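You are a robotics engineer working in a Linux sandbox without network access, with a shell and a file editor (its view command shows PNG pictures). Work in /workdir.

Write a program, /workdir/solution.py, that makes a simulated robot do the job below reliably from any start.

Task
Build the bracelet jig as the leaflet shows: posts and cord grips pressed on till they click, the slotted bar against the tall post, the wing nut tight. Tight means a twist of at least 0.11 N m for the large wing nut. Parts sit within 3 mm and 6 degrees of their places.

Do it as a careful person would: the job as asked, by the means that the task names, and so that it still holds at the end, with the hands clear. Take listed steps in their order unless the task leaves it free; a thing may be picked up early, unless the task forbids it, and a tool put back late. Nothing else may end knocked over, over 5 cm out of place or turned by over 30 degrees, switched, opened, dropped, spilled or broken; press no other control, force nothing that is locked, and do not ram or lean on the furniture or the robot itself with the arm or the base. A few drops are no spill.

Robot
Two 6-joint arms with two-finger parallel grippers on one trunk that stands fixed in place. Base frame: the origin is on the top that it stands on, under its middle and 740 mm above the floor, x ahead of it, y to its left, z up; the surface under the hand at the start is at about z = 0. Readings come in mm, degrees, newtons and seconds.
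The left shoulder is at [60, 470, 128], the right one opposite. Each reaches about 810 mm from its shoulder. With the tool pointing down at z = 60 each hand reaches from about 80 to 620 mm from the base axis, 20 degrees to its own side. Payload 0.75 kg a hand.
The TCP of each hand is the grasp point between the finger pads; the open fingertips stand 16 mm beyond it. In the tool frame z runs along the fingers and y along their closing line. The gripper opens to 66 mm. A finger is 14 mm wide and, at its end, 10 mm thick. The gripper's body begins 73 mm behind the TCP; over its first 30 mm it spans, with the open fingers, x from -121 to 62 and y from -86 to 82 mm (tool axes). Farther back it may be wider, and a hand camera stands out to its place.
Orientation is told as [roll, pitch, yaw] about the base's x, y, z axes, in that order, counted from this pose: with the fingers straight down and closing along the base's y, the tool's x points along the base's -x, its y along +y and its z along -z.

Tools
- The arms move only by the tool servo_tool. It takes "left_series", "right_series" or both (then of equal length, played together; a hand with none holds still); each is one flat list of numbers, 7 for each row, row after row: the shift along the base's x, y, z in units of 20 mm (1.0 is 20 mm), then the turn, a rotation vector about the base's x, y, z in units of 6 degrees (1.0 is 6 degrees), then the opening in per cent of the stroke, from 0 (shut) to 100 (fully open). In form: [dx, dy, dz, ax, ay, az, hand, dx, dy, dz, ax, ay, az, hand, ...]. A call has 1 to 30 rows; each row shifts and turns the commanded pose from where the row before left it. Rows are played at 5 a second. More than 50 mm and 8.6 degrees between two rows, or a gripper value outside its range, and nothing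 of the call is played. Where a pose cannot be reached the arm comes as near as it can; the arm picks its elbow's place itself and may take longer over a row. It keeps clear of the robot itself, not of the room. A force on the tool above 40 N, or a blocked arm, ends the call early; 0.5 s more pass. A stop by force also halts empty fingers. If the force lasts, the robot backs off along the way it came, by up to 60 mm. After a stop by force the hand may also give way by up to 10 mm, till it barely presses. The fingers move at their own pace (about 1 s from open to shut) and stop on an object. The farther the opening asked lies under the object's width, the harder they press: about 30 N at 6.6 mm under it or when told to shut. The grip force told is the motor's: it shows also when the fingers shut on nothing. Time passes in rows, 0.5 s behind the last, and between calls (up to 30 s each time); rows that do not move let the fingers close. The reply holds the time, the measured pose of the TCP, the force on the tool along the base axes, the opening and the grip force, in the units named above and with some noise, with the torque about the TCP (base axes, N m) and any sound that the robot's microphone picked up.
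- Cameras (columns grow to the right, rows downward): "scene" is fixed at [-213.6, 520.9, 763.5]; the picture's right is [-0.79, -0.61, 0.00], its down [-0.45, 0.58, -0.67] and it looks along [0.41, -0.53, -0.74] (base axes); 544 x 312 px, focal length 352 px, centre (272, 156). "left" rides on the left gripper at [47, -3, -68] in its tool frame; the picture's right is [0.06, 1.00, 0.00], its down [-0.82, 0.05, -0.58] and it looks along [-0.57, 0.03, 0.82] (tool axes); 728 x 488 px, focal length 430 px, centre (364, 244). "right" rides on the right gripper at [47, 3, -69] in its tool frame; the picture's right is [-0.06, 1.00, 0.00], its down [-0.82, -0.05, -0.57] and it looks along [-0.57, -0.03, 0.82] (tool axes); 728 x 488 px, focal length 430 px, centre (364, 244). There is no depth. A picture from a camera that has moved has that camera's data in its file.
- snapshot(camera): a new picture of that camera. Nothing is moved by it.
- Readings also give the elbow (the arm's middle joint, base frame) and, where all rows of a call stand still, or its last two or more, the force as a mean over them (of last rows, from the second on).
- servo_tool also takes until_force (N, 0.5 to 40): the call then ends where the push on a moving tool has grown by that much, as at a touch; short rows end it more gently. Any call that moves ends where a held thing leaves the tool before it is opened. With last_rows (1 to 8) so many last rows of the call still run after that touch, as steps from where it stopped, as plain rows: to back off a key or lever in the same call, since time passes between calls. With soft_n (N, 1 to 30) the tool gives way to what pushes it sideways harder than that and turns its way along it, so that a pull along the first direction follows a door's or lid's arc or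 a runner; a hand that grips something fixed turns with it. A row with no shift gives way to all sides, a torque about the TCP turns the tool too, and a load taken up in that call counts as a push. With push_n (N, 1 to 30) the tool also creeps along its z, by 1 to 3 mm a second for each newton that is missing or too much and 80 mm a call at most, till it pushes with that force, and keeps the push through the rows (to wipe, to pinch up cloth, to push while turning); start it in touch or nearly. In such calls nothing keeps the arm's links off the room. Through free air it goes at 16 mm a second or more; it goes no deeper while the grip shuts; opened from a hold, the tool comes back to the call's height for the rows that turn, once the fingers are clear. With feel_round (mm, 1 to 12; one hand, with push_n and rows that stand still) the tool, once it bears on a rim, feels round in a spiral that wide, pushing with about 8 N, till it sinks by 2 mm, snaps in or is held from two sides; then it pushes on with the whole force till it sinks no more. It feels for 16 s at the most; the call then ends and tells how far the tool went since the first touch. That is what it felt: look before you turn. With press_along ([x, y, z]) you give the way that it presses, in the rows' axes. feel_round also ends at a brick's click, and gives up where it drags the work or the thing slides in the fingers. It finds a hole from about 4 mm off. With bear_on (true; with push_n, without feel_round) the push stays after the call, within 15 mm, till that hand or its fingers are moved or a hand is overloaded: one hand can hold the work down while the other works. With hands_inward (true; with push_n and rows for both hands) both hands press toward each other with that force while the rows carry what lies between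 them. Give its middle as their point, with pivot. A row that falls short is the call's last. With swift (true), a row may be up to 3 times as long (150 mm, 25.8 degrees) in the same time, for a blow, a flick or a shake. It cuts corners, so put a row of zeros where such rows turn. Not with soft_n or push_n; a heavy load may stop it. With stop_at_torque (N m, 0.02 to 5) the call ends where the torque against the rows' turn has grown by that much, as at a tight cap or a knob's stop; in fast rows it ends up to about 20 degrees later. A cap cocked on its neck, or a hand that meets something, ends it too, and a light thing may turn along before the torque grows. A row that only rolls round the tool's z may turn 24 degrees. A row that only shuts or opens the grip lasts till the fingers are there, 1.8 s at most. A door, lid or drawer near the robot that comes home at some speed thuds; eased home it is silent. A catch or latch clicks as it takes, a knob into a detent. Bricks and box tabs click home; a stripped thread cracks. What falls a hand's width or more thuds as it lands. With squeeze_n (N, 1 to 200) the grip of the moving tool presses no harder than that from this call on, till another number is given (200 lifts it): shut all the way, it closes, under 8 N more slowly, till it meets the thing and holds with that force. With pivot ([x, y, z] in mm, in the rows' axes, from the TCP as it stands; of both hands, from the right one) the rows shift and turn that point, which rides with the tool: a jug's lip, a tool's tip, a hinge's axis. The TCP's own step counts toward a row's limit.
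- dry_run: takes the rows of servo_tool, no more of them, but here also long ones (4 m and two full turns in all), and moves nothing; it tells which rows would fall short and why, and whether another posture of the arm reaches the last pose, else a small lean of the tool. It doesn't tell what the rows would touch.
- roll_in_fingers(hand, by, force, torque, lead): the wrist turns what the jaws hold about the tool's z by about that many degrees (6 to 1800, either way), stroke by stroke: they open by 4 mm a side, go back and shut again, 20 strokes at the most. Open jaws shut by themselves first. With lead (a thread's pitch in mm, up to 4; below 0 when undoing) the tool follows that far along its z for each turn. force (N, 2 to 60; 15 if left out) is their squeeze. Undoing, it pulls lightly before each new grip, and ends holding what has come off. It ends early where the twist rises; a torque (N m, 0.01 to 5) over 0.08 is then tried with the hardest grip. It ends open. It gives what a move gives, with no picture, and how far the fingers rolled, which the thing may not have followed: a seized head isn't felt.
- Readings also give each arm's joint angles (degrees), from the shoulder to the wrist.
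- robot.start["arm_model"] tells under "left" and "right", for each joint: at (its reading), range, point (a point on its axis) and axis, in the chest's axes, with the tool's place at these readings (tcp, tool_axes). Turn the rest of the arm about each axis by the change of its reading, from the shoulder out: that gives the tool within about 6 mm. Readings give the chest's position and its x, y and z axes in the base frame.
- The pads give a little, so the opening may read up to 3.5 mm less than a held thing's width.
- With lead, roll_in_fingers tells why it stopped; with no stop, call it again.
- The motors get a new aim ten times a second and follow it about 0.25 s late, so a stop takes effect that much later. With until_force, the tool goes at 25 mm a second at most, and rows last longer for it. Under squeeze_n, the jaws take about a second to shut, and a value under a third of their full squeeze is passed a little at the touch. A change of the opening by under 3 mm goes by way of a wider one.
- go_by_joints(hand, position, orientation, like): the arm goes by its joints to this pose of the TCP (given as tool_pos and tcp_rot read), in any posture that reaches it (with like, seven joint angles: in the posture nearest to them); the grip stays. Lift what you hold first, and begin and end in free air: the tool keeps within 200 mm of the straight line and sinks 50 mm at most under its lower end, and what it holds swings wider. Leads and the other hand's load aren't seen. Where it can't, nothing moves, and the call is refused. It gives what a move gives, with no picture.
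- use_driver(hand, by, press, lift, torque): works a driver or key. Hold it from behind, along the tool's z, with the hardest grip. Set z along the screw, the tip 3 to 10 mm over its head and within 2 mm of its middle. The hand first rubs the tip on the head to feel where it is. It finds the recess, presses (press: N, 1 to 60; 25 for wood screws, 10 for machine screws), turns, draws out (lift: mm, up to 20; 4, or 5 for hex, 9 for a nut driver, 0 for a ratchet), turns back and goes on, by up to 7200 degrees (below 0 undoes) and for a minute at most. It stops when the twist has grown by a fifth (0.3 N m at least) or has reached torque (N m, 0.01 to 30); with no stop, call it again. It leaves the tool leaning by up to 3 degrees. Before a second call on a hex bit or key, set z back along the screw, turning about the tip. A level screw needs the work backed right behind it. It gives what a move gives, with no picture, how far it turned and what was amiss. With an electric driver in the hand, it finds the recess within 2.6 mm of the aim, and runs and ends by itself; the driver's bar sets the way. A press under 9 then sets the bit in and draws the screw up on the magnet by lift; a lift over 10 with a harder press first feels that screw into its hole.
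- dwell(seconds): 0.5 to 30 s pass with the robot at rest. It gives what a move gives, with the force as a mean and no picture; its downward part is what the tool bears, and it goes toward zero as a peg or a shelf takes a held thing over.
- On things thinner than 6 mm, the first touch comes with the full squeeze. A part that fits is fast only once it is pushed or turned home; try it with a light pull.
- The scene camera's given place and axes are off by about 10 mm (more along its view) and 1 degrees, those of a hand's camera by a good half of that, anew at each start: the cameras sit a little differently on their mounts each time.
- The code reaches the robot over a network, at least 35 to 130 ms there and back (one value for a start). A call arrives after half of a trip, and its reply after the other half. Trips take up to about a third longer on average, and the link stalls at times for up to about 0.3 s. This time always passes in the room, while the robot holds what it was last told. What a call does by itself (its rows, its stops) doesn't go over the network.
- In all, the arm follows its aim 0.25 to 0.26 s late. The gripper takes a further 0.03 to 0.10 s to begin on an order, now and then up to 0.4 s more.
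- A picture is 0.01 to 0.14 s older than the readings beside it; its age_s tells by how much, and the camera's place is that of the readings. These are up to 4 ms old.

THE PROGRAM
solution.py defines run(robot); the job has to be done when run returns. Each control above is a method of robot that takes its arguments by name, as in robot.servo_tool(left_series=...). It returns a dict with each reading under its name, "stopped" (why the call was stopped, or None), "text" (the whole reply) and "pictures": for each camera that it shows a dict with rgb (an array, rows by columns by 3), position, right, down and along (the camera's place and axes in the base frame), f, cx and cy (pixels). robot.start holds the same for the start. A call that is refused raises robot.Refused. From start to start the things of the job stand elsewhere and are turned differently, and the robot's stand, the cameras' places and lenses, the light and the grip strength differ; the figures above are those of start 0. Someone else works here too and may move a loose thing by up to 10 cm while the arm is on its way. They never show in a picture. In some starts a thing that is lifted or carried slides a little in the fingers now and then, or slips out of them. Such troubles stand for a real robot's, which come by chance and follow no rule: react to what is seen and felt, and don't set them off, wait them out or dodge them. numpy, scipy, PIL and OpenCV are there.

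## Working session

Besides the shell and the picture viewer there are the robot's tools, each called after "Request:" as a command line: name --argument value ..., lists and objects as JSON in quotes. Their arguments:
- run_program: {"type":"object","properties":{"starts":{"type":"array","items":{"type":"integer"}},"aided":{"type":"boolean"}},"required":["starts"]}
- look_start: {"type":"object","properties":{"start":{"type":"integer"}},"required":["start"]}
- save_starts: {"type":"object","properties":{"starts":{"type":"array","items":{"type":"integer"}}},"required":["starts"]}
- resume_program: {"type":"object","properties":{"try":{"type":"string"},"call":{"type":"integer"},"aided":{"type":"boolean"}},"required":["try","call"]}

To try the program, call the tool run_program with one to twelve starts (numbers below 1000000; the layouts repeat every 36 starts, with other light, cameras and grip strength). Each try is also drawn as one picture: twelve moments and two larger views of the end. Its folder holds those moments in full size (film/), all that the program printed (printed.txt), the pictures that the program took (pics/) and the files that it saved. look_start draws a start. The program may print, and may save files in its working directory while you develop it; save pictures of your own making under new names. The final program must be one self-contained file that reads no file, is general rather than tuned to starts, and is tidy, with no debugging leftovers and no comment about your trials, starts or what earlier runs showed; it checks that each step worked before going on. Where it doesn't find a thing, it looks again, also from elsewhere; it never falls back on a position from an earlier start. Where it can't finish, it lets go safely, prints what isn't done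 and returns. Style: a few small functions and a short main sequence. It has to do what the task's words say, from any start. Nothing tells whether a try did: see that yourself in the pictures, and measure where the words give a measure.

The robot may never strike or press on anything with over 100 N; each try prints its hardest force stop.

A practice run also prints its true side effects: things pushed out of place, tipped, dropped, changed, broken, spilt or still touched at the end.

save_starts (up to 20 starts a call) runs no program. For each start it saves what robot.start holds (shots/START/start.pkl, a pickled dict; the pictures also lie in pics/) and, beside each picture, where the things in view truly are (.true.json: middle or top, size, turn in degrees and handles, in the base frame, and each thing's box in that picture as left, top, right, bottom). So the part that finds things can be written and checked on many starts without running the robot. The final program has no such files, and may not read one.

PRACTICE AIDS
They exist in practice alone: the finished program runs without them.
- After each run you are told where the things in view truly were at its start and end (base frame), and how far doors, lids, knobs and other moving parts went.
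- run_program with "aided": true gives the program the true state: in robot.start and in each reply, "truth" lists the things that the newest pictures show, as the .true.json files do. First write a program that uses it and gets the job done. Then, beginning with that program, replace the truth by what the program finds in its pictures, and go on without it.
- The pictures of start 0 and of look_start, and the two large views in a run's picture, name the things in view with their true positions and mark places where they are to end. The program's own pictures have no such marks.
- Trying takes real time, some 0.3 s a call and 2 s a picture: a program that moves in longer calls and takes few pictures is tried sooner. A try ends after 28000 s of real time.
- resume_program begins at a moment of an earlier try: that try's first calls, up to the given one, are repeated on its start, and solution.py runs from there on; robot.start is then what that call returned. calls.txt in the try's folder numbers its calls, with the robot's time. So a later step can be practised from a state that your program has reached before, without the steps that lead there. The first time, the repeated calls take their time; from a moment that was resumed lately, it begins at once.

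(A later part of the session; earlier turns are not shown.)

```bash
cd /workdir/dev; cat src/g_world.py src/h_plan.py
```

```text
ARM_DOUBT = spread(*[2.8] * 6, 0.6, 0.6, 0.6, 0.6, 0.6, 0.6)
CAMERA_WOBBLE = spread(0.3, 0.3, 0.3, 0.15, 0.15, 0.15)
MODEL_DOUBT = spread(0.3, 0.3, 0.3, 0.4, 0.4, 0.4)
WIDE = 40, 25, 14, 7, 4
Sighting = collections.namedtuple("Sighting", "score shown view m sure")


def level_doubt(m, shift, turn, lift=0.0, tilt=0.0):
    """Covariance, in a pose's own axes, of shifts and turns along the table and of lifts and tilts out of it."""
    axes = np.kron(np.eye(2), m[:3, :3].T)
    return axes @ spread(shift, shift, lift, tilt, tilt, turn) @ axes.T


def levelled(m, lie):
    """The nearest pose that rests on the table in the given way."""
    m = m @ inv(lie)
    return flat(*m[:2, 3], 0, yaw_of(m)) @ lie


class Stay:
    """A part for as long as it lies still, with the sightings of it."""

    def __init__(self, m, shift):
        self.first = self.m = m
        self.stiff = inv(level_doubt(m, shift, shift / 2, 0.2, 0.2))
        self.sightings = []


class World:
    """Where the parts are and how far the arms' readings are off, fitted together to all sightings."""

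    def __init__(self, arms):
        self.arms, self.shapes, self.seats = arms, dict(SHAPES), {"base": np.eye(4)}
        self.stays, self.now, self.done, self.clicked, self.tried = [], {}, [], set(), collections.Counter()
        self.put("robot", np.eye(4))

    def place(self, name):
        return self.now[name].m

    def put(self, name, m, shift=60):
        """Takes a part to have come to rest at about this pose."""
        self.stays = [stay for stay in self.stays if len(stay.sightings) > 1 or stay in self.now.values()]
        self.now[name] = Stay(m, shift)
        self.stays.append(self.now[name])
        self.adjust()

    def join(self, name, seat):
        """Takes a part to sit on the base, with which it is sighted from now on; with no seat, to have come off."""
        self.seats[name] = seat
        if seat is None:
            del self.seats[name]
        parts = [(SHAPES[name], seat) for name, seat in self.seats.items()]
        self.shapes["base"] = Shape(*[(kind, apply(seat, points)) for shape, seat in parts for kind, points in shape.solids],
                                    hulls=[q @ inv(seat) for shape, seat in parts for q in shape.hulls])

    def rates(self, arm, joints, m, stay=None):
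        """How a pose, as the camera sees it, changes with the unknowns."""
        frames = chain(arm.side, joints + arm.offsets)
        moves = np.c_[np.array([carried(f)[:, 3:] @ a for f, a in zip(frames, AXES)]).T, carried(frames[-1] @ arm.skew)]
        rates = np.zeros((6, 24 + 6 * len(self.stays)))
        rates[:, 12 * self.arms.index(arm):][:, :12] = -carried(inv(m)) @ moves
        if stay:
            rates[:, 24 + 6 * self.stays.index(stay):][:, :6] = np.eye(6)
        return rates

    def adjust(self):
        """One robust least-squares step, in which sightings from near an arm's present posture count most."""
        normal = block_diag(*[inv(ARM_DOUBT)] * 2, *[stay.stiff for stay in self.stays])
        pull = -normal @ np.concatenate([*[np.r_[arm.offsets, gap(np.eye(4), arm.skew)] for arm in self.arms],
                                         *[gap(stay.first, stay.m) for stay in self.stays]])
        for stay in self.stays:
            for arm, joints, m, weight, fresh in stay.sightings:
                miss, rates = gap(inv(arm.camera(joints)) @ stay.m, m), self.rates(arm, joints, stay.m, stay)
                weight = weight / (1 + min(np.sum(np.square(joints - arm.joints)[:5]) / 200, 6))
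                weight = weight / (1 + (not fresh) * miss @ weight @ miss / 15)
                normal, pull = normal + rates.T @ weight @ rates, pull + rates.T @ weight @ miss
        self.cover = inv(normal)
        step = (self.cover @ pull).reshape(-1, 6)
        for arm, offsets, skew in zip(self.arms, step[0:4:2], step[1:4:2]):
            arm.offsets, arm.skew = arm.offsets + offsets, nudge(arm.skew, skew)
        for stay, x in zip(self.stays, step[4:]):
            stay.m = nudge(stay.m, x)

    def doubt(self, view, m, stay=None):
        rates, wobble = self.rates(view.arm, view.joints, m, stay), carried(inv(m) @ view.camera())
        return rates @ self.cover @ rates.T + 4 * wobble @ CAMERA_WOBBLE @ wobble.T

    def learn(self, name, seen):
        wobble = carried(inv(seen.m))
        weight = inv(inv(seen.sure + 1e-5 * np.eye(6)) + wobble @ CAMERA_WOBBLE @ wobble.T + MODEL_DOUBT)
        sightings = self.now[name].sightings
        sightings.append([seen.view.arm, seen.view.joints, seen.m, weight, True])
        self.adjust()
        sightings[-1][-1] = False
        self.adjust()

    def others(self, view, *names):
        """Whatever else may show in a view, as (shape, pose in the camera's frame)."""
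        eye = inv(view.camera())
        bodies = [(self.shapes[other], eye @ self.place(other)) for other in self.now if other not in names]
        bodies = [(shape, m) for shape, m in bodies if view.inside(view.project(apply(m, shape.point[::5]))).any()]
        if view.held and view.held not in names:
            bodies.append((self.shapes[view.held], view.arm.hand_eye @ view.arm.grip))
        return bodies + [(view.fingers, view.arm.hand_eye)]

    def maps(self, name, view):
        """A view, where it shows a part's colour, and where other things are in the way."""
        others = self.others(view, name, "rest" if name == "washer" else None)
        return view, view.colour_of(self.shapes[name]), view.mask(others, 8 if name == "wing nut" else 2)

    def sight(self, name, view, start, prior, doubt, reaches=(14, 7, 4)):
        """Fits a part to a view, from a pose near the one it has."""
        shape, eye, others = self.shapes[name], inv(view.camera()), self.others(view, name)
        m, support, sure = fit(view, shape, eye @ start, eye @ prior, doubt, others, reaches)
        colour, shown = agreement(view, shape, m, others)
        return Sighting(support * min(1, colour / 0.6), shown, view, m, sure)

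    def track(self, name, view, m=None):
        """Sights a part about where it is taken to be, or about the given pose. None if it is out of view."""
        shape, stay = self.shapes[name], self.now.get(name)
        m = stay.m if m is None else m
        if np.abs(visible_edges(view, shape, inv(view.camera()) @ m, self.others(view, name))[2]).sum() < 130:
            return None
        doubt = self.doubt(view, m, stay) + level_doubt(m, 2, 2, 0.3, 0.3)
        seen = self.sight(name, view, m, m, doubt)
        if seen.score < 0.85:
            shift = min(np.sqrt(np.trace(doubt[:3, :3])), 20)
            places = np.random.default_rng(0).normal(size=(600, 3)) * [shift, shift, 5] + [*m[:2, 3], 0]
            start = search([self.maps(name, view)], shape, pose([*-m[:2, 3], 0]) @ m, places, 1)[0][1]
            tries = seen, self.sight(name, view, start, m, doubt), self.sight(name, view, m, m, doubt, WIDE)
            misses = [gap(inv(view.camera()) @ m, s.m) for s in tries]
            seen = tries[np.argmax([s.score - 0.002 * x @ inv(doubt) @ x for s, x in zip(tries, misses)])]
        return seen

    def sight_seated(self, name, base, starts, doubt):
        """How well a part shows on the base, in the picture of a sighting of that, and where in the base's frame."""
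        view, shape, tries = base.view, SHAPES[name], []
        others = [(SHAPES[other], base.m @ seat) for other, seat in self.seats.items() if other != name]
        others += self.others(view, "base", name)
        for start in starts:
            m, support, _ = fit(view, shape, base.m @ start, base.m @ start, doubt, others, WIDE[1:])
            tries.append((support * min(1, agreement(view, shape, m, others)[0] / 0.6), inv(base.m) @ m))
        return max(tries, key=lambda t: t[0])

    def candidates(self, name, views, lie):
        """The few likeliest (sighting, pose) of a part that rests in a given way, each from one view."""
        shape, hits, fitted = self.shapes[name], [], []
        points = apply(lie, shape.point)
        for maps in [self.maps(name, view) for view in views]:
            height = points[:, 2].mean()
            if name == "wing nut":
                hits += [(score, maps[0], m @ lie) for score, m in lone_specks(*maps, height)]
            elif len(places := seed_places(*maps, height, np.ptp(points, axis=0).max())):
                hits += [(score, maps[0], m) for score, m in search([maps], shape, lie, places, 2)]
        whole = 360 if name in ("base", "bar") or tilt_of(lie) > 1 else 180
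        for score, view, m in sorted(hits, key=lambda hit: -hit[0])[:6]:
            doubt = self.doubt(view, m) + level_doubt(m, 6, 15, 0.3, 0.5)
            starts = [spun(m @ inv(lie), yaw) @ lie for yaw in range(0, whole, 30 if name == "wing nut" else 180)]
            seen = max((self.sight(name, view, m, m, doubt) for m in starts), key=lambda seen: seen.score)
            trace("  try", name, views.index(view), score, m[:2, 3], np.array(seen[:2]))  #dev
            if seen.score > 0.65 and seen.shown > 0.4:
                fitted.append((seen, levelled(view.camera() @ seen.m, lie)))
        return sorted(fitted, key=lambda f: -f[0].score * (0.7 + 0.3 * f[0].shown))[:3]

    def rating(self, name, views, seen, m):
        """How well the three best views bear out a pose; missing views count as undecided."""
        others = [self.track(name, view, m) for view in views if view is not seen.view
                  and agreement(view, self.shapes[name], inv(view.camera()) @ m, self.others(view, name))[1] > 0.6]
        scores = [seen.score * (0.8 + 0.2 * seen.shown)] + [other.score for other in others if other]
        trace("  rating", name, m[:3, 3], tilt_of(m), np.array(scores))  #dev
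        return np.mean((sorted(scores)[::-1] + [0.72] * 2)[:3])

    def find(self, name, views):
        """Searches whole views for a part: as it should lie, and in other ways unless that gives a clear match."""
        self.now.pop(name, None)
        rated = []
        for k, lie in enumerate(LIES[name]):
            if not any(rating > 0.8 for _, rating, _, _ in rated):
                for seen, m in self.candidates(name, views, lie):
                    rating = self.rating(name, views, seen, m)
                    rated.append((rating - 0.06 * (k > 0), rating, seen, m))
        self.rated = max([r[1] for r in rated], default=0)  #dev
        rated = [r for r in rated if r[1] > 0.735]
        if not rated:
            return False
        _, _, seen, m = max(rated, key=lambda r: r[0])
        self.put(name, m)
        self.learn(name, seen)
        for view in sorted(views, key=lambda v: v.arm is not seen.view.arm):
            again = view is not seen.view and self.track(name, view)
            if again and again.score > 0.8:
                self.learn(name, again)
        return True

    def find_leaflet(self, views):
        """Finds the leaflet's stand (or else the table's end) ahead of the robot, to keep the hands off it."""
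        self.now.pop("leaflet", None)
        grid, rows = box(range(4, 728, 10), range(4, 488, 10), [0])[:, :2].astype(int), []
        for view in views:
            uv = grid[(view.ground(grid, 0)[:, 0] > 290) & (view.mask(self.others(view), 6)[grid[:, 1], grid[:, 0]] == 0)]
            rows += [np.c_[np.tile(view.camera()[:3, 3], (len(uv), 1)), view.ground(uv, 0), 0 * uv[:, 0], view.paper[uv[:, 1], uv[:, 0]]]]
        eyes, grounds, paper = np.split(np.vstack(rows), [3, 6], axis=1)

        def misfit(place):
            eye, ground = (apply(inv(flat(*place[:2], 0, place[2])), points) for points in (eyes, grounds))
            before, behind = (p[:, 1] + 96 - 0.506 * p[:, 2] for p in (eye, ground))
            along = eye[:, 0] + (ground - eye)[:, 0] * before / (before - behind)
            return np.sum(((behind > 0) & (np.abs(along) < 210)) != paper[:, 0])

        x, y, yaw = differential_evolution(misfit, [(380, 650), (-300, 300), (-115, -65)], seed=0, polish=False).x
        trace("leaflet", x, y, yaw)  #dev
        self.put("leaflet", flat(x, y, 0, yaw))


SEATS = {"tall post": flat(-95, 0, 29.8), "bar": flat(9, 0, 29.8), "washer": flat(42, 0, 40.6), "wing nut": flat(42, 0, 43.6),
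         "short post": flat(95, 0, 40.6), "red grip": flat(-95, 0, 77.8), "green grip": flat(95, 0, 77.6)}
SUPPORTS = {"short post": "bar", "green grip": "short post"}
HOLDS = {"base": [((0, 0, 22), 0, 42)], "bar": [((x, 0, 9.5), 0, 42) for x in (8, -12)],
         "tall post": [((0, 0, 46), 90, 18), ((0, 0, 46), 0, 42)], "short post": [((0, 0, 35), 90, 18), ((0, 0, 35), 0, 42)],
         "red grip": [((0, 0, 11), 90, 24.4), ((0, 0, 11), 0, 49)], "green grip": [((0, 0, 11), 90, 24.4), ((0, 0, 11), 0, 49)],
         "washer": [((0, 0, 3.5), yaw, 22) for yaw in range(0, 180, 20)], "wing nut": [((0, 0, 10), 90, 33)]}
HUB = pose((0, 0, 9)) @ DOWN @ inv(pose((0.5, 0, 10)))
SWEEP = np.array([(92 * np.cos(a), 92 * np.sin(a), -108, 36) for a in np.radians(range(0, 360, 20))])
RELAY = 3.5
Grasp = collections.namedtuple("Grasp", "tool width fitting")


def grasps_for(name):
    """The ways to hold a part; only those from above serve for fitting it, the others for setting it upright."""
    pinch, most = (pose((1, 0, 10)), 0) if name == "wing nut" else (pose(PINCH), 20)
    leans = range(-20, 21, 10) if name in ("base", "bar", "washer") else range(-180, 180, 10)
    return [Grasp(pose(at, (0, 0, yaw + flip)) @ pose(turn=(0, lean, 0)) @ DOWN @ inv(pinch), width, abs(lean) <= most)
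            for at, yaw, width in HOLDS[name] for flip in (0, 180) for lean in leans]


GRASPS = {name: grasps_for(name) for name in HOLDS}


def seats_for(world, name):
    """The seat of a part in the base's frame, in each turn that is as good as the others."""
    under, step = SUPPORTS.get(name), {"bar": 360, "washer": 30, "wing nut": 30}.get(name, 180)
    seat = world.seats[under] @ inv(SEATS[under]) @ SEATS[name] if under in world.seats else SEATS[name]
    return np.array([seat @ flat(0, 0, 0, yaw) for yaw in range(0, 360, step)])


def lifted(m, height):
    return pose((0, 0, height)) @ m


def drawn_back(tool, way):
    return tool @ pose((0, 0, -way))


def clearance(world, tools, spheres, *spared):
    """For each tool pose, the least gap between spheres that ride with the tool and the things on the table."""
    centres = (spheres[:, :3] @ np.swapaxes(tools[:, :3, :3], 1, 2) + tools[:, None, :3, 3]).reshape(-1, 3)
    least = np.full(len(centres), np.inf)
    for name in set(world.now) - set(spared):
        local = apply(inv(world.place(name)), centres).T
        for q in world.shapes[name].hulls:
            least = np.minimum(least, (q[:, :3] @ local + q[:, 3:]).max(0))
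    return (least.reshape(len(tools), -1) - spheres[:, 3]).min(1)


def outline_spheres(shape):
    points = shape.point
    points = points[np.unique(points // 9 @ [1, 100, 10000], return_index=True)[1]]
    return np.c_[points, np.full(len(points), 2)]


def grasp_costs(world, arm, name, places, fitting=False):
    """How hard it is to hold a part at each of many places (rows) with each of its grasps (columns)."""
    costs = np.full((len(places), len(GRASPS[name])), np.inf)
    for k, grasp in enumerate(GRASPS[name]):
        tools, spheres = places @ grasp.tool, hand_spheres(min(grasp.width + 16, 66))
        lean = 180 - tilt_of(tools)
        i = np.flatnonzero((lean < 60) & ((tools[:, 2, :3] @ spheres[8:, :3].T + tools[:, 2, 3:] - spheres[8:, 3]).min(1) > 2))
        if len(i) and (grasp.fitting or not fitting):
            cost = strain(arm.side, tools[i], arm.offsets) + strain(arm.side, drawn_back(tools[i], 50), arm.offsets)
            if fitting and name == "wing nut":
                cost += strain(arm.side, tools[i], arm.offsets - np.eye(6)[5] * 95)
            i, cost = i[np.isfinite(cost)], cost[np.isfinite(cost)]
            if len(i):
                room = clearance(world, tools[i], spheres, name, "base" if fitting else name)
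                cost += np.where(room < 0, np.inf, np.maximum(2 - room / 10, 0) ** 2) + (lean[i] / (15 if fitting else 25)) ** 2
                costs[i, k] = cost + grasp.width / 60 + 0.4 * world.tried[name, arm.side, k]
    return costs


def hold_costs(world, name, places, fitting=False):
    """The same for the grasps of both arms, the left one's first."""
    return np.hstack([grasp_costs(world, arm, name, places, fitting) for arm in world.arms])


def hold_of(world, name, column):
    """The arm and the grasp's number that a column of such costs stands for."""
    side, k = divmod(column, len(GRASPS[name]))
    return world.arms[side], k


def cheapest(costs):
    return np.unravel_index(costs.argmin(), costs.shape)


def free_spots(world, name, lie, turn):
    """Poses on the table at which a part would stand clear of everything, and the cost of how tight they are."""
    spots = np.array([flat(x, y, 0, yaw) @ lie for x, y, yaw in box(range(110, 311, 25), range(-210, 211, 30), range(0, 360, turn))])
    outline = outline_spheres(world.shapes[name])
    spots = spots[(spots[:, 0, :3] @ outline[:, :3].T + spots[:, 0, 3:]).max(1) < 345]
    room = clearance(world, spots, outline, name)
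    return spots[room > 14], (np.maximum(50 - room[room > 14], 0) / 25) ** 2


def stopovers(world, name, onward):
    """Poses in which a part can be let go on the table, those it then comes to rest in, and the costs from there by hold.

    A part that lies can be let go a little short of upright: it then drops onto its foot.
    """
    lying, options = tilt_of(world.place(name)) > 20, []
    for lie in LIES[name] if lying else [np.eye(4)]:
        spots, tight = free_spots(world, name, lie, 30)
        there = hold_costs(world, name, spots)
        options.append((spots, spots, there, there + tight[:, None]))
        for turn in (20, -20) if lying and tilt_of(lie) < 1 else ():
            tipped = spots @ resting(name, (turn, 0, 0))
            options.append((tipped, spots, hold_costs(world, name, tipped) + 1, there + tight[:, None]))
    releases, spots, put, take = (np.concatenate(a) for a in zip(*options))
    for _ in range(3):
        costs = put + RELAY + (take + onward).min(1, keepdims=True)
        onward = np.minimum(onward, costs.min(0))
    return releases, spots, costs


def workplace_costs(world, bases, names):
    """For each place of the base, how hard it is to fit the named parts on it there."""
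    total = np.zeros(len(bases))
    for name in set(names) - {"washer"}:
        seats = seats_for(world, name)[::3 if name == "wing nut" else 1]
        costs = hold_costs(world, name, (bases[:, None] @ seats).reshape(-1, 4, 4), True)
        if name not in world.seats:
            costs += np.minimum(hold_costs(world, name, world.place(name)[None]), RELAY)
        total += costs.reshape(len(bases), -1).min(1)
    if "wing nut" in names:
        room = clearance(world, bases @ SEATS["wing nut"] @ HUB, SWEEP, "base")
        total += np.where(room < 5, np.inf, np.maximum(3.5 - room / 10, 0) ** 2)
    return total


def swing(arm, start, goal):
    """Poses along which the joints turn evenly."""
    a, b = joints_for(arm.side, start), joints_for(arm.side, goal)
    knots = [chain(arm.side, a + (b - a) * t)[-1] for t in np.linspace(0, 1, int(np.abs(b - a).max() / 5) + 2)]
    return [m for pair in zip(knots, knots[1:]) for m in line(*pair, 30)]


def routes(arm, goal):
    """Ways to a pose as (up, across, down): higher and higher, straight or bent away from the robot's mast."""
    start = arm.tool()
    for k, height in enumerate(np.arange(min(start[2, 3], goal[2, 3]), 300, 20)):
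        up, over = (lifted(m, max(height - m[2, 3], 0)) for m in (start, goal))
        straight = swing(arm, up, over)
        for bend in 0, 60, 120:
            across = np.array([pose((x, 0, 0)) @ m for x, m in zip(bend * np.sin(np.linspace(0, np.pi, len(straight))), straight)])
            if k == bend == 0 or np.isfinite(strain(arm.side, across, arm.offsets)).all():
                yield line(start, up), across, line(over, goal)


def travel(world, arm, goal):
    """Goes up, over and down to a pose, no higher than it takes to clear everything."""
    spheres, best = hand_spheres(max(arm.width, arm.opening)), (-np.inf, [])
    if arm.held:
        outline = outline_spheres(world.shapes[arm.held])
        spheres = np.vstack([spheres, np.c_[apply(arm.grip, outline[:, :3]), outline[:, 3]]])
    for up, across, down in routes(arm, goal):
        floor = (across[:, 2, :3] @ spheres[:, :3].T + across[:, 2, 3:] - spheres[:, 3]).min()
        room = min(clearance(world, across, spheres).min(), floor, 18)
        if room > best[0] + 0.5:
            best = room, [*up, *across, *down]
        if room == 18:
            break
    trace("travel", arm.side, goal[:3, 3], best[0])  #dev
    if best[0] < 3:
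        raise Trouble(f"the {arm.side} arm has no free way")
    arm.play(best[1])


def park(world, arm):
    home = flat(260, 470 * SIDES[arm.side], 240) @ DOWN
    if np.linalg.norm(gap(arm.tool(), home)[:3]) > 70:
        travel(world, arm, home)


def take_turn(world, arm):
    """Gets the other arm out of this one's way."""
    park(world, world.arms[1 - world.arms.index(arm)])
```

```bash
cd /workdir/dev; cat src/i_steps.py src/j_fit.py
```

```text
LOOKOUTS = (200, 65, 0, 20), (200, 340, 0, 20), (115, 300, -50, 10), (145, 205, 140, 10), (145, 35, 140, 10)
LOOSE = "bar", "base", "rest", "red grip", "green grip", "tall post", "short post", "washer", "wing nut"


def look_around(world, arm, shift):
    """Views of one arm's half of the table, from lookouts moved by shift."""
    side, shots = SIDES[arm.side], []
    take_turn(world, arm)
    for x, y, yaw, pitch in np.add(LOOKOUTS, shift):
        travel(world, arm, flat(x, y * side, 240, yaw * side) @ pose(turn=(0, pitch, 0)) @ DOWN)
        shots.append(arm.snapshot())
    first = arm.table_colour is None
    if first:
        arm.table_colour = np.median([bluest(picture) for _, picture in shots], axis=0)
    views = [View(arm, joints, picture) for joints, picture in shots]
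    if first:
        any(arm.find_fingers(view) for view in views)
    return views


def still_there(world, name, views):
    """Whether the views bear out where a part is taken to be."""
    sightings = [seen for view in views if (seen := world.track(name, view)) and seen.shown > 0.6]
    good = [seen for seen in sightings if seen.score > 0.8]
    if len(good) * 2 <= len(sightings):
        return False
    world.put(name, world.place(name), 15)
    for seen in good:
        world.learn(name, seen)
    return True


def survey(world, missing):
    """Looks over the table, anew from other lookouts if need be, till these parts are found."""
    views = []
    for shift in (0, 0, 0, 0), (45, -30, 25, -5), (-10, 45, -20, 0):
        views += [view for arm in world.arms for view in look_around(world, arm, shift)]
        unsure = [name for name in missing if name not in world.now or not still_there(world, name, views)]
        for name in unsure:
            world.now.pop(name, None)
        for name in unsure:
            if name == "wing nut" and "leaflet" not in world.now:
                world.find_leaflet(views)
            world.find(name, views)
            trace("found", name, name in world.now and np.r_[world.place(name)[:3, 3], yaw_of(world.place(name)), tilt_of(world.place(name))], world.rated)  #dev
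        missing = [name for name in missing if name not in world.now and name != "rest"]
        if not missing:
            return
    raise Trouble("not found: " + ", ".join(missing))


def check_hold(world, arm, view):
    """Finds out how the held part sits in the fingers by now."""
    m, about_pinch = arm.hand_eye @ arm.grip, carried(inv(arm.grip) @ pose(PINCH))
    doubt = about_pinch @ spread(2, 0.5, 2, 1, 4, 1.5) @ about_pinch.T
    tries = [fit(view, world.shapes[arm.held], m, m, scale * doubt, world.others(view, arm.held), reaches)
             for scale, reaches in ((1, WIDE[3:]), (1, WIDE[1:]), (9, (60, *WIDE)))]
    seen, support, _ = tries[np.argmax([support - 0.06 * k for k, (_, support, _) in enumerate(tries)])]
    trace("held", arm.held, np.array([t[1] for t in tries]), gap(m, seen))  #dev
    if arm.width < 5 or support < 0.45:
        raise Trouble(f"the {arm.held} slipped")
    arm.grip = inv(arm.hand_eye) @ seen


def look(world, arm, name):
    """Takes a picture, checks what the hand holds in it, and sights a part. None if that is out of view."""
    view = View(arm, *arm.snapshot())
    keep(world, arm, name)  #dev
    if arm.held:
        check_hold(world, arm, view)
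    seen = name and world.track(name, view)
    trace("look", name, seen and (np.array(seen[:2]), gap(inv(view.camera()) @ world.place(name), seen.m)))  #dev
    shot(world, view, name, seen)  #dev
    if seen:
        if seen.score < 0.6:
            raise Trouble(f"the {name} is not where it was")
        miss = gap(inv(view.camera()) @ world.place(name), seen.m)
        if np.linalg.norm(miss[:3]) > 8 or np.linalg.norm(miss[3:]) > 6:
            world.put(name, world.place(name), 30)
        world.learn(name, seen)
    return seen


def pick(world, name, hold):
    """Takes a part and lifts it a little. Gives the arm that holds it."""
    arm, k = hold_of(world, name, hold)
    grasp = GRASPS[name][k]
    trace("option", name, arm.side, k, grasp.width, tilt_of(grasp.tool), tilt_of(world.place(name) @ grasp.tool))  #dev
    world.tried[name, arm.side, k] += 1
    take_turn(world, arm)
    arm.opening = min(grasp.width + 16, 66)
    travel(world, arm, drawn_back(world.place(name) @ grasp.tool, 70))
    for way, sideways, slack in (25, 2, 5), (0, 1, 1.3):
        if not look(world, arm, name) or np.isinf(grasp_costs(world, arm, name, world.place(name)[None])[0, k]):
            raise Trouble(f"the {name} cannot be taken as planned")
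        goal = drawn_back(world.place(name) @ grasp.tool, way)
        tips = apply(goal, fingers(grasp.width).point)[:, 2].min()
        arm.settle(lifted(goal, max(-tips, 0)), sideways=sideways, height=slack)
    arm.set_fingers(0)
    trace("grip", arm.width, gap(goal, arm.tool()))  #dev
    if not -4 < arm.width - grasp.width < 1.5:
        raise Trouble(f"the fingers did not close on the {name} as they should")
    arm.held, arm.origin, arm.clicks = name, world.now.pop(name).m, 0
    arm.grip = inv(arm.tool()) @ arm.origin
    arm.grip[1, 3] = inv(grasp.tool)[1, 3]
    arm.slide(lifted(arm.tool(), 25))
    return arm


def let_go(arm, opening=None):
    arm.held = None
    arm.set_fingers(opening or arm.width + 15)
    arm.slide(lifted(arm.tool(), 45))


def set_down(arm, place):
    """Lowers the held part till the table bears it, and lets go."""
    arm.slide(lifted(place @ inv(arm.grip), 8), pace=8)
    for _ in range(6):
        height = arm.tool()[2, 3]
        arm.dip(4)
        if height - arm.tool()[2, 3] < 1.2:
            break
    arm.bear(0)
    let_go(arm)


def shift(world, name, hold, release, place):
    """Moves a part to another place on the table."""
    trace("shift", name, hold, place[:3, 3], yaw_of(place), tilt_of(place))  #dev
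    arm = pick(world, name, hold)
    look(world, arm, None)
    travel(world, arm, lifted(release @ inv(arm.grip), 25))
    look(world, arm, None)
    set_down(arm, release)
    world.put(name, place, 15)
    look(world, arm, name)
    checkpoint(world)  #dev


def fetch(world, name, seats):
    """Picks a part up for one of its seats; where that takes the other hand or another hold, it is set down first."""
    for _ in range(5):
        here, final = hold_costs(world, name, world.place(name)[None]), hold_costs(world, name, world.place("base") @ seats, True)
        trace("fetch", name, (here + final).min())  #dev
        if (here + final).min() > RELAY + 2:
            releases, spots, costs = stopovers(world, name, final.min(0))
            trace("via", (here + costs).min())  #dev
            if (here + costs).min() < (here + final).min():
                spot, hold = cheapest(here + costs)
                shift(world, name, hold, releases[spot], spots[spot])
                continue
        if np.isinf(here + final).all():
            break
        seat, hold = cheapest(here + final)
        return pick(world, name, hold), seats[seat]
    raise Trouble(f"no way to bring the {name} to its seat")


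def place_base(world, names):
    """Moves the base to where the named parts can be fitted on it, unless it stands about as well already."""
    here = world.place("base")[None]
    cost = workplace_costs(world, here, names)[0]
    spots, tight = free_spots(world, "base", np.eye(4), 15)
    costs = hold_costs(world, "base", here) + hold_costs(world, "base", spots) + tight[:, None] + RELAY
    spots, costs = spots[costs.min(1) < cost], costs[costs.min(1) < cost]
    if len(spots):
        costs += workplace_costs(world, spots, names)[:, None]
        trace("workplace", cost, costs.min(), len(spots))  #dev
        if costs.min() < cost:
            spot, hold = cheapest(costs)
            shift(world, "base", hold, spots[spot], spots[spot])


def line_up(world, arm, seat, height, drop=0):
    """Brings the held part over a seat told in the base's frame, so that a dip by drop leaves it at the given height."""
    for looks in range(5):
        look(world, arm, "base")
        goal = world.place("base") @ seat @ inv(arm.grip)
        lever = levers(arm.side, arm.joints, arm.grip)[1]
        hover = pose(lever / lever[2] * drop) @ lifted(goal, height)
        miss = gap(hover @ arm.grip, arm.tool() @ arm.grip)
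        trace("miss", miss)  #dev
        if np.hypot(*miss[:2]) < 0.7 + 0.1 * looks and -2.5 < miss[2] < 3.5 and np.abs(miss[3:]).max() < 2:
            break
        if np.hypot(*miss[:2]) > 10:
            arm.slide(lifted(hover, 15))
        arm.settle(hover, arm.grip)
        arm.bear(0)
    return goal


def carry_over(world, arm, seat, height):
    look(world, arm, None)
    over = lifted(world.place("base") @ seat @ inv(arm.grip), height)
    if arm.held == "bar":
        over = min((over @ flat(0, y) for y in (-50, 50)),
                   key=lambda m: strain(arm.side, m) - min(clearance(world, m[None], hand_spheres(42)), 40) / 20)
    travel(world, arm, over)


def enter(world, name, entry, depth=2):
    """Fetches a part and lowers it onto its pegs, whose tops stand this high over the seat, till it has sunk below them."""
    arm, seat = fetch(world, name, seats_for(world, name))
    carry_over(world, arm, seat, entry + 24)
    for x, y in (0, 0), (0, 0), (1.4, 0), (-1.4, 0), (0, 1.4), (0, -1.4), (0, 0):
        goal = line_up(world, arm, flat(x, y) @ seat, entry, 5)
        for _ in range(2):
            arm.dip(((arm.tool() - goal) @ arm.grip)[2, 3] - entry + 5)
            height = ((arm.tool() - goal) @ arm.grip)[2, 3]
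            trace("enter", name, ((arm.tool() - goal) @ arm.grip)[:3, 3])  #dev
            if height < entry - depth:
                arm.held = None
                world.join(name, seat)
                return arm, height
        arm.dip(-8)
        world.put("base", world.place("base"), 3)
    raise Trouble(f"the {name} did not go onto its seat")


def check_seat(world, arm, name):
    """Looks whether a part is on its seat and notes where it is. Gives its shift and turn from its place."""
    seat = seats_for(world, name)[0]
    starts, doubt = [seat], spread(3 if name == "bar" else 2, 1.5, 1.5, 1.5, 1.5, 3)
    if name == "wing nut":
        starts = [world.seats.get(name, lifted(seat, 4)) @ flat(0, 0, 0, yaw) for yaw in range(0, 180, 20)]
        doubt = spread(0.3, 0.3, 2, 0.5, 0.5, 12)
    world.put("base", world.place("base"), 5)
    base = look(world, arm, "base")
    score, seen = world.sight_seated(name, base, starts, doubt) if base else (0, seat)
    miss = gap(seat, seen)
    trace("SEATED", name, score, miss)  #dev
    if score < 0.65 or np.hypot(*miss[:2]) > (15 if name == "bar" else 4):
        raise Trouble(f"the {name} is not on its seat")
    if name == "bar":
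        seat = seat @ flat(max(miss[0], 0), 0)
    elif name == "short post":
        seat = seat @ flat(*miss[:2], 0, miss[5])
    elif name == "wing nut":
        seat = seat @ flat(0, 0, max(miss[2], 0), yaw_of(seen))
    world.join(name, seat)
    return miss


def approach(world, name):
    """Brings the best placed hand over a part's seat. Gives the arm, and its pose for holding the part there."""
    seats = seats_for(world, name)
    costs = hold_costs(world, name, world.place("base") @ seats, True)
    seat, column = cheapest(costs)
    arm, k = hold_of(world, name, column)
    hold = seats[seat] @ GRASPS[name][k].tool
    if np.isinf(costs.min()):
        raise Trouble(f"the {name} on the jig is out of reach")
    take_turn(world, arm)
    arm.opening = min(GRASPS[name][k].width + 16, 66)
    travel(world, arm, lifted(world.place("base") @ hold, 45))
    return arm, hold


def take_hold(world, arm, hold):
    """Shuts the fingers on a part of the jig."""
    for height in 20, 0:
        arm.settle(lifted(world.place("base") @ hold, height), sideways=1, height=1.5)
        if height:
            look(world, arm, "base")
    arm.clicks = 0
    arm.set_fingers(0)


def press(world, arm, name):
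    """Presses harder and harder till the part clicks, and lets go of it."""
    for push in 14, 22, 30:
        arm.bear(push)
        trace("press", name, push, arm.clicks)  #dev
        if arm.clicks:
            world.clicked.add(name)
            break
    arm.bear(0)
    let_go(arm)


def press_on(world, name):
    """Presses a post onto its dowels, or a cord grip onto its post; with no click, takes it anew and presses again."""
    if name not in world.seats:
        arm, height = enter(world, name, 12 if "post" in name else 10)
        arm.slide(lifted(arm.tool(), -height), pace=3)
        press(world, arm, name)
        check_seat(world, arm, name)
    for _ in range(3):
        if name in world.clicked:
            return
        arm, hold = approach(world, name)
        take_hold(world, arm, lifted(hold, max(check_seat(world, arm, name)[2], 0)))
        press(world, arm, name)
        miss = check_seat(world, arm, name)
    if name not in world.clicked and miss[2] > 0.6:
        raise Trouble(f"the {name} does not click home")


def push_bar(world, arm=None):
    """Slides the bar up against the tall post, unless a look shows that it is there."""
    if arm and check_seat(world, arm, "bar")[0] < 1:
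        return
    for _ in range(4):
        arm, hold = approach(world, "bar")
        space = check_seat(world, arm, "bar")[0]
        if space < 1:
            return
        take_hold(world, arm, lifted(hold, 1))
        arm.slide(pose(-(space + 3) * world.place("base")[:3, 0]) @ arm.tool(), pace=2)
        let_go(arm)
        world.join("bar", SEATS["bar"])
    raise Trouble("the bar does not stay against the tall post")


def lay_bar(world, name):
    """Lays the bar over the two pins, a little off the tall post, and slides it up against that."""
    if name in world.seats:
        return push_bar(world)
    arm, seat = fetch(world, name, seats_for(world, name) @ flat(5, 0))
    carry_over(world, arm, seat, 48)
    goal = line_up(world, arm, seat, 28)
    arm.slide(lifted(goal, 4), pace=3)
    look(world, arm, "base")
    goal = world.place("base") @ seat @ flat(-8, 0) @ inv(arm.grip)
    arm.slide(lifted(goal, 4), pace=2)
    arm.slide(lifted(goal, -1), pace=2)
    world.join(name, SEATS[name])
    let_go(arm)
    push_bar(world, arm)


def lay_washer(world, name):
    if name not in world.seats:
        arm, _ = enter(world, name, 13, 3)
        let_go(arm)
        check_seat(world, arm, name)


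def grip_hub(world, arm):
    """Opens, turns the wrist back, and takes the nut anew by its hub. Gives how high the nut stands over its seat."""
    for _ in range(4):
        arm.bear(0)
        arm.set_fingers(48)
        arm.roll(-50 - arm.joints[5])
        height = check_seat(world, arm, "wing nut")[2]
        hub = lifted(world.place("base") @ world.seats["wing nut"], 1)
        goal = min((hub @ flat(0, 0, 0, flip) @ HUB for flip in (0, 180)), key=lambda m: abs(arm.joints_at(m)[5] + 65))
        arm.roll(arm.joints_at(goal)[5] - arm.joints[5])
        far = (arm.tool() - goal)[2, 3] > 15
        arm.settle(lifted(goal, 5 * far), pose((0, 0, 10)), sideways=1, height=1.6)
        if not far:
            arm.set_fingers(0)
            trace("hub", arm.width, gap(goal, arm.tool()))  #dev
            if 8 < arm.width < 16:
                arm.bear(10)
                return height
    raise Trouble("the fingers miss the nut's hub")


def stroke(arm):
    """Turns the nut as far as the wrist goes. True if it has met resistance."""
    return not arm.roll(150 - arm.joints[5], stop_at_torque=0.08)


def tighten(arm):
    """Turns on in small steps and gives the twist that was reached."""
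    twists = []
    while len(twists) < 18 and max(twists, default=0) < 0.27:
        arm.roll(3.5)
        twists.append(arm.twist())
    trace("twists", np.array(twists))  #dev
    return max(twists)


def run_down(world, arm):
    """Turns the nut down till it is about to clamp the bar."""
    for _ in range(24):
        height = grip_hub(world, arm)
        if stroke(arm) and height < 2.5 or height < 1.2:
            arm.bear(0)
            return let_go(arm, 48)
    raise Trouble("the wing nut does not go down")


def screw_on(world, name):
    """Starts the nut by its wing tips, runs it down by its hub, pushing so that the jig cannot turn along, and tightens it."""
    if name in world.seats:
        arm, _ = approach(world, name)
    else:
        arm, height = enter(world, name, 10, 1.5)
        world.join(name, lifted(SEATS[name], height))
        arm.dip(max(height - 4, 1))
        arm.roll(min(90, 160 - arm.joints[5]), stop_at_torque=0.1)
    run_down(world, arm)
    push_bar(world)
    (arm, _), down = approach(world, name), False
    for _ in range(16):
        height = grip_hub(world, arm)
        if not down:
            down = stroke(arm)
        elif (twist := tighten(arm)) > 0.22 and height < 1.5:
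            arm.bear(0)
            let_go(arm, 48)
            return check_seat(world, arm, "bar")
        else:
            down = twist > 0.13
    raise Trouble("the wing nut does not get tight")


STEPS = {"tall post": press_on, "bar": lay_bar, "washer": lay_washer, "wing nut": screw_on,
         "short post": press_on, "red grip": press_on, "green grip": press_on}


def free_hands(world):
    """After a mishap: puts back what a hand still holds and draws the hands up."""
    for arm in world.arms:
        if arm.held and arm.width > 5:
            try:
                arm.slide(lifted(arm.tool(), 15))
                travel(world, arm, lifted(arm.origin @ inv(arm.grip), 25))
                name = arm.held
                set_down(arm, arm.origin)
                world.put(name, arm.origin, 15)
            except Trouble as trouble:
                print(trouble)
        if arm.tool()[2, 3] < 150 or arm.held:
            arm.bear(0)
            let_go(arm, 48 if arm.width < 16 else None)
        arm.set_fingers(66)


def take_stock(world):
    """Finds the loose parts. One that was left on the jig in mid-step is looked for there first."""
    doubtful = [name for name in STEPS if name in world.seats and name not in world.done]
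    for name in doubtful:
        world.join(name, None)
    survey(world, [name for name in LOOSE if name not in world.done + doubtful])
    for name in doubtful:
        try:
            check_seat(world, approach(world, name)[0], name)
        except Trouble as trouble:
            print(trouble)
            survey(world, [name])


def build(world):
    """Takes up the job from where it stands."""
    free_hands(world)
    take_stock(world)
    checkpoint(world)  #dev
    place_base(world, [name for name in STEPS if name not in world.done])
    for name, step in STEPS.items():
        if name not in world.done:
            step(world, name)
            world.done.append(name)
            checkpoint(world)  #dev


def withdraw(world):
    free_hands(world)
    for arm in world.arms:
        park(world, arm)


def attempt(task, world, times):
    """Tries a task till it ends without trouble."""
    for _ in range(times):
        try:
            return task(world)
        except Exception as trouble:
            trace("TROUBLE", trouble if isinstance(trouble, Trouble) else __import__("traceback").format_exc())  #dev
            print(trouble)


def run(robot):
    robot = SPY[0] = Spy(robot)  #dev
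    world = World([Arm(robot, side) for side in SIDES])
    attempt(build, world, 10)
    attempt(withdraw, world, 3)
    left = [name for name in STEPS if name not in world.done]
    print("Not done: " + ", ".join(left) if left else "The jig is built.")
```

```bash
cd /workdir/dev; cat hooks.py ed.py build.py x_drop.py ts.sh tr.sh te.py; ls /workdir /workdir/tries 2>/dev/null | head -80
```

```text
import pickle,os,time,json
class Spy:
    def __init__(s,r):
        s.r=r;s.start=r.start;s.Refused=r.Refused;s.log=[];s.out=open('trace.txt','w');s.truth=r.start.get('truth');s.n=0
    def __getattr__(s,name):
        def call(**k):
            rep=getattr(s.r,name)(**k);s.n+=1
            s.log.append((name,k,{**rep,'pictures':{c:{a:b for a,b in p.items() if a!='rgb'} for c,p in rep.get('pictures',{}).items()}}))
            if name=='snapshot': s.truth=rep.get('truth')
            else:
                ex=[x for x in rep['text'].split('\n') if not x.startswith(('left_','right_','chest','time','left joints','right joints','stops so','truth'))]
                sd='left' if 'left_series' in k or k.get('hand')=='left' else 'right'
                if name!='dry_run':
                    ser=np.reshape(k.get(sd+'_series',[0]*7),(-1,7))
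                    s.out.write(f"   #{s.n} {name[:5]} {sd[0]} n{len(ser)} d{(ser[:,:3].sum(0)*20).round(1)} {({a:b for a,b in k.items() if 'series' not in a}) or ''} -> {rep[sd+'_tool_pos']} {rep[sd+'_tcp_rot']} F{rep[sd+'_contact_force']} Tz{rep[sd+'_torque'][2]} w{rep[sd+'_grip_width']} {' | '.join(ex)}\n");s.out.flush()
            return rep
        return call
    def save(s): pickle.dump(s.log,open('calls.pkl','wb'))
SPY=[None]
def trace(*a):
    t=' '.join(str(np.round(x,2)) if isinstance(x,(np.ndarray,float,np.floating)) else str(x) for x in a)
    if SPY[0]: SPY[0].out.write(f'[{SPY[0].n}] '+t+'\n');SPY[0].out.flush()
    else: print(t)
np.set_printoptions(precision=2,suppress=True,linewidth=200)
def overlay(view,bodies,sc=2,crop=True,others=()):
    im=cv2.resize(view.rgb.astype('uint8'),None,fx=sc,fy=sc,interpolation=cv2.INTER_CUBIC);allp=[np.zeros((0,2))]
    for k,(s,m) in enumerate(bodies):
        i,uv,step,sides=visible_edges(view,s,m,[b for j,b in enumerate(bodies) if j!=k]+list(others))
        for a,d in zip(uv,step):
            p,q=((a-d*.25+.5)*sc-.5)*16,((a+d*.25+.5)*sc-.5)*16
            cv2.line(im,tuple(p.astype(int).tolist()),tuple(q.astype(int).tolist()),[(255,0,255),(0,80,255),(0,255,255),(255,255,0)][k%4],1,cv2.LINE_AA,4)
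        allp.append(uv)
    if crop and len(np.vstack(allp)):
        allp=np.vstack(allp)*sc;lo=np.maximum(allp.min(0)-25,0).astype(int);hi=(allp.max(0)+25).astype(int);im=im[lo[1]:hi[1],lo[0]:hi[0]]
    return im
def shot(world,view,name,seen):
    if not SPY[0]: return
    a=view.arm;B=[(world.shapes[name],seen.m if seen else inv(view.camera())@world.place(name))] if name in world.now else []
    if a.held and a.held!=name: B.append((world.shapes[a.held],a.hand_eye@a.grip))
    cv2.imwrite(f'o{SPY[0].n:03d}.jpg',overlay(view,B,1,False,[(view.fingers,a.hand_eye)])[...,::-1],[cv2.IMWRITE_JPEG_QUALITY,92])
    if SPY[0].truth: trace('   truth',' '.join(f"{t['name'][:12]}:{t['centre']}y{t['yaw']}t{t['tilt']}z{t['foot_top_z']}".replace('.0','').replace(' ','') for t in SPY[0].truth if any(k and (k.split()[-1] if 'post' not in k else k.split()[0]) in t['name'] for k in (name,a.held)) ))
def _st(o): return {k:v for k,v in o.__dict__.items() if k not in('robot','reply')}
def keep(world,arm,name):
    if SPY[0]: checkpoint(world,dict(side=arm.side,name=name,pic=sum(c[0]=='snapshot' for c in SPY[0].log),truth=SPY[0].truth))
def checkpoint(world,look=None):
    if not SPY[0]: return
    d=dict(arms=[_st(a) for a in world.arms],
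      stays=[{**s.__dict__,'sightings':[[world.arms.index(x[0]),*x[1:]] for x in s.sightings]} for s in world.stays],now={k:world.stays.index(v) for k,v in world.now.items()},
      rest={k:v for k,v in world.__dict__.items() if k not in('shapes','arms','stays','now','last')},n=SPY[0].n,time=max(a.reply['time'] for a in world.arms))
    if look: return pickle.dump({**d,**look},open(f'lk{SPY[0].n:03d}.pkl','wb'))
    pickle.dump(d,open(f'ck{SPY[0].n:03d}.pkl','wb'));trace('CHECKPOINT',*[np.r_[a.offsets,gap(np.eye(4),a.skew)].round(1) for a in world.arms])
def restore(robot,f):
    d=pickle.load(open(f,'rb'));arms=[]
    for s in d['arms']:
        a=Arm.__new__(Arm);a.slack=np.zeros(6);a.push=0;a.__dict__.update(s);a.robot=robot;a.reply=robot and robot.start;arms.append(a)
    w=World.__new__(World);w.__dict__.update(d['rest']);w.arms=arms;w.shapes=dict(SHAPES);w.stays=[]
    w.join('base',np.eye(4));w.__dict__.setdefault('clicked',set())
    for s in d['stays']:
        t=Stay.__new__(Stay);t.__dict__.update(s);t.sightings=[[arms[x[0]],*x[1:]] for x in s['sightings']];w.stays.append(t)
    w.now={k:w.stays[i] for k,i in d['now'].items()}
    if robot and robot is SPY[0]: robot.n=d['n']
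    return w
import os,glob
def _p(f): return '/workdir/dev/'+f if os.path.exists('/workdir/dev/'+f) else glob.glob('/workdir/dev/src/'+f+'*')[0]
def sub(f,a,b,c=1):
    s=open(_p(f)).read();assert a in s,(f,a);open(_p(f),'w').write(s.replace(a,b,c))
def between(f,a,b,new):
    s=open(_p(f)).read();i=s.index(a);j=s.index(b,i) if b else len(s);open(_p(f),'w').write(s[:i]+new+s[j:])
import glob,sys,re
src=''.join(open(f).read() for f in sorted(glob.glob('/workdir/dev/src/*.py')))
if 'dev' in sys.argv: src+='\n'+open('/workdir/dev/hooks.py').read()+'\n'+''.join(open(f).read() for f in sys.argv[2:])
else: src=''.join(l for l in src.splitlines(True) if not l.rstrip().endswith('#dev'))
compile(src,'solution.py','exec');open('/workdir/solution.py','w').write(src);print(len(src.splitlines()),'lines')

_travel,_DROPPED=travel,set()
DROP=['tall post','bar','washer','wing nut','short post','red grip','green grip']
def travel(world,arm,goal):
    if arm.held in DROP and arm.held not in _DROPPED and tilt_of(arm.origin)<20:
        _DROPPED.add(arm.held);rng=np.random.default_rng(int(abs(arm.joints).sum()*1000))
        def play(tools):
            del arm.play
            arm.play(tools[:max(2,int(len(tools)*rng.uniform(.1,.75)))]);trace('DROP',arm.held,arm.tool()[:3,3]);arm.set_fingers(arm.width+14);arm.set_fingers(0)
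            raise Trouble('test drop of '+arm.held)
        arm.play=play
    _travel(world,arm,goal)
_attempt=attempt
def attempt(task,world,times): return _attempt(task,world,times+3 if task is build else times)
#!/bin/bash
# summary of a try
./tr.sh $1 ${2:-0} ${3:-99999} | grep -E "TROUBLE|SEATED|press |twists|shift|enter|workplace|stopped|thud|crack|fetch.*inf [0-9]|short by" | python3 -c "
import sys,re
out=[]
for l in sys.stdin:
    l=re.sub(r' d\[.*->.* w',' w',re.sub('the commanded.*','',l.strip()));n,l=l.split(' ',1)
    v=re.findall(r'-?\d+\.\d*',l)
    if l.startswith('SEATED wing'): out.append(f'{float(v[3]):.1f}'+('' if float(v[0])>.72 else f'({v[0]})'))
    elif l.startswith('SEATED'): out.append(f'{n}S:{l.split()[1]} {v[0]} {float(v[1]):.1f},{float(v[2]):.1f},{float(v[3]):.1f}')
    elif l.startswith('enter'): out.append(f'e{float(v[2]):.1f}')
    elif l.startswith('press'): out.append('p'+'/'.join(l.split()[-2:]))
    elif 'torque grew' in l: out.append('STOP')
    elif l.startswith('twists'): out.append('tw '+' '.join(v[-4:]))
    else: out.append(n+l[:110])
print(' | '.join(out))"
#!/bin/bash
# usage: tr.sh run from_call to_call [v]
d=$(ls -d /workdir/runs/$1* | tail -1); grep -v -e "  try" -e "  rating" $d/trace.txt | sed -e 's/array(//g' -e 's/np.float64//g' -e 's/  */ /g' -e 's/\[ /[/g' -e 's/, / /g' -e 's/ servo//' | awk -v a=${2:-0} -v b=${3:-99999} -v v=$4 '{n=$1; gsub(/[^0-9]/,"",n); if(n+0>=a && n+0<=b && (v!="" || $1 !~ /^#/ || $0 ~ /heard|stop|short by/)) print}' | cut -c1-${W:-200}
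import sys
exec(open('/workdir/dev/dv.py').read())
for r in sys.argv[1:]:
    d=sorted(glob.glob(f'/workdir/runs/{r}*'))[-1];stops={'left':[0],'right':[0]}
    for l in open(d+'/trace.txt'):
        if 'stopped in' in l and l.startswith('   #'): stops['left' if l.split()[2]=='l' else 'right'].append(int(l.split()[0][1:]))
    G=collections.defaultdict(list)
    for f in glob.glob(d+'/lk*.pkl'):
        c=pickle.load(open(f,'rb'));a=Arm.__new__(Arm);a.__dict__.update(c['arms'][c['side']=='right'])
        if np.abs(a.slack[1])>0.01: G[a.side,max(s for s in stops[a.side] if s<c['n'])].append(a.aim-a.aim_for(a.joints))
    for k in sorted(G): print(r,k,len(G[k]),np.median(G[k],0),np.std(G[k],0))
/workdir:
dev
pics
runs
shots
solution.py
start0
```

```bash
cd /workdir; ls runs | tail -20; cat dev/dv.py
```

```text
031_start10
032_start10
033_start10
034_start10
035_start10
036_start10
037_start10
038_start10
039_start10
040_start10
041_start10
041_start2
043_start3
044_start10
044_start29
044_start3
044_start6
045_start11
045_start29
045_start7
import pickle,json,glob,os,sys,time
os.environ['OMP_NUM_THREADS']='1';os.environ['OPENBLAS_NUM_THREADS']='1'
for f in sorted(glob.glob('/workdir/dev/src/*.py'))+['/workdir/dev/hooks.py']: exec(compile(open(f).read(),f,'exec'))
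cv2.setNumThreads(1)
from PIL import Image
def loadpic(path):
    d=json.load(open(path.replace('.png','.json')));d['rgb']=np.array(Image.open(path).convert('RGB'));return d
def sheet(ims,out='/workdir/dev/m.png',W=1600):
    x=y=h=0;pos=[]
    for i in ims:
        if x+i.shape[1]>W and x: x=0;y+=h;h=0
        pos.append((x,y));x+=i.shape[1]+2;h=max(h,i.shape[0]+2)
    im=Image.new('RGB',(W,y+h))
    for i,p in zip(ims,pos): im.paste(Image.fromarray(np.ascontiguousarray(i)),p)
    im.save(out)
NAMES={'ruled jig base':'base','slotted jig bar':'bar','nylon washer':'washer','tall jig post':'tall post','large wing nut':'wing nut','short jig post':'short post','hardware rest':'rest','jig leaflet':'leaflet'}
def truth_poses(things,start=0):
    out={}
    for t in things:
        n=NAMES.get(t['name'])
        if t['name']=='cord grip': n='red grip' if (t['centre'][1]>0)!=(start%36 in(7,23)) else 'green grip'
        if n: out[n]=flat(t['centre'][0],t['centre'][1],t['foot_top_z'][0],t['yaw'])
    return out
```

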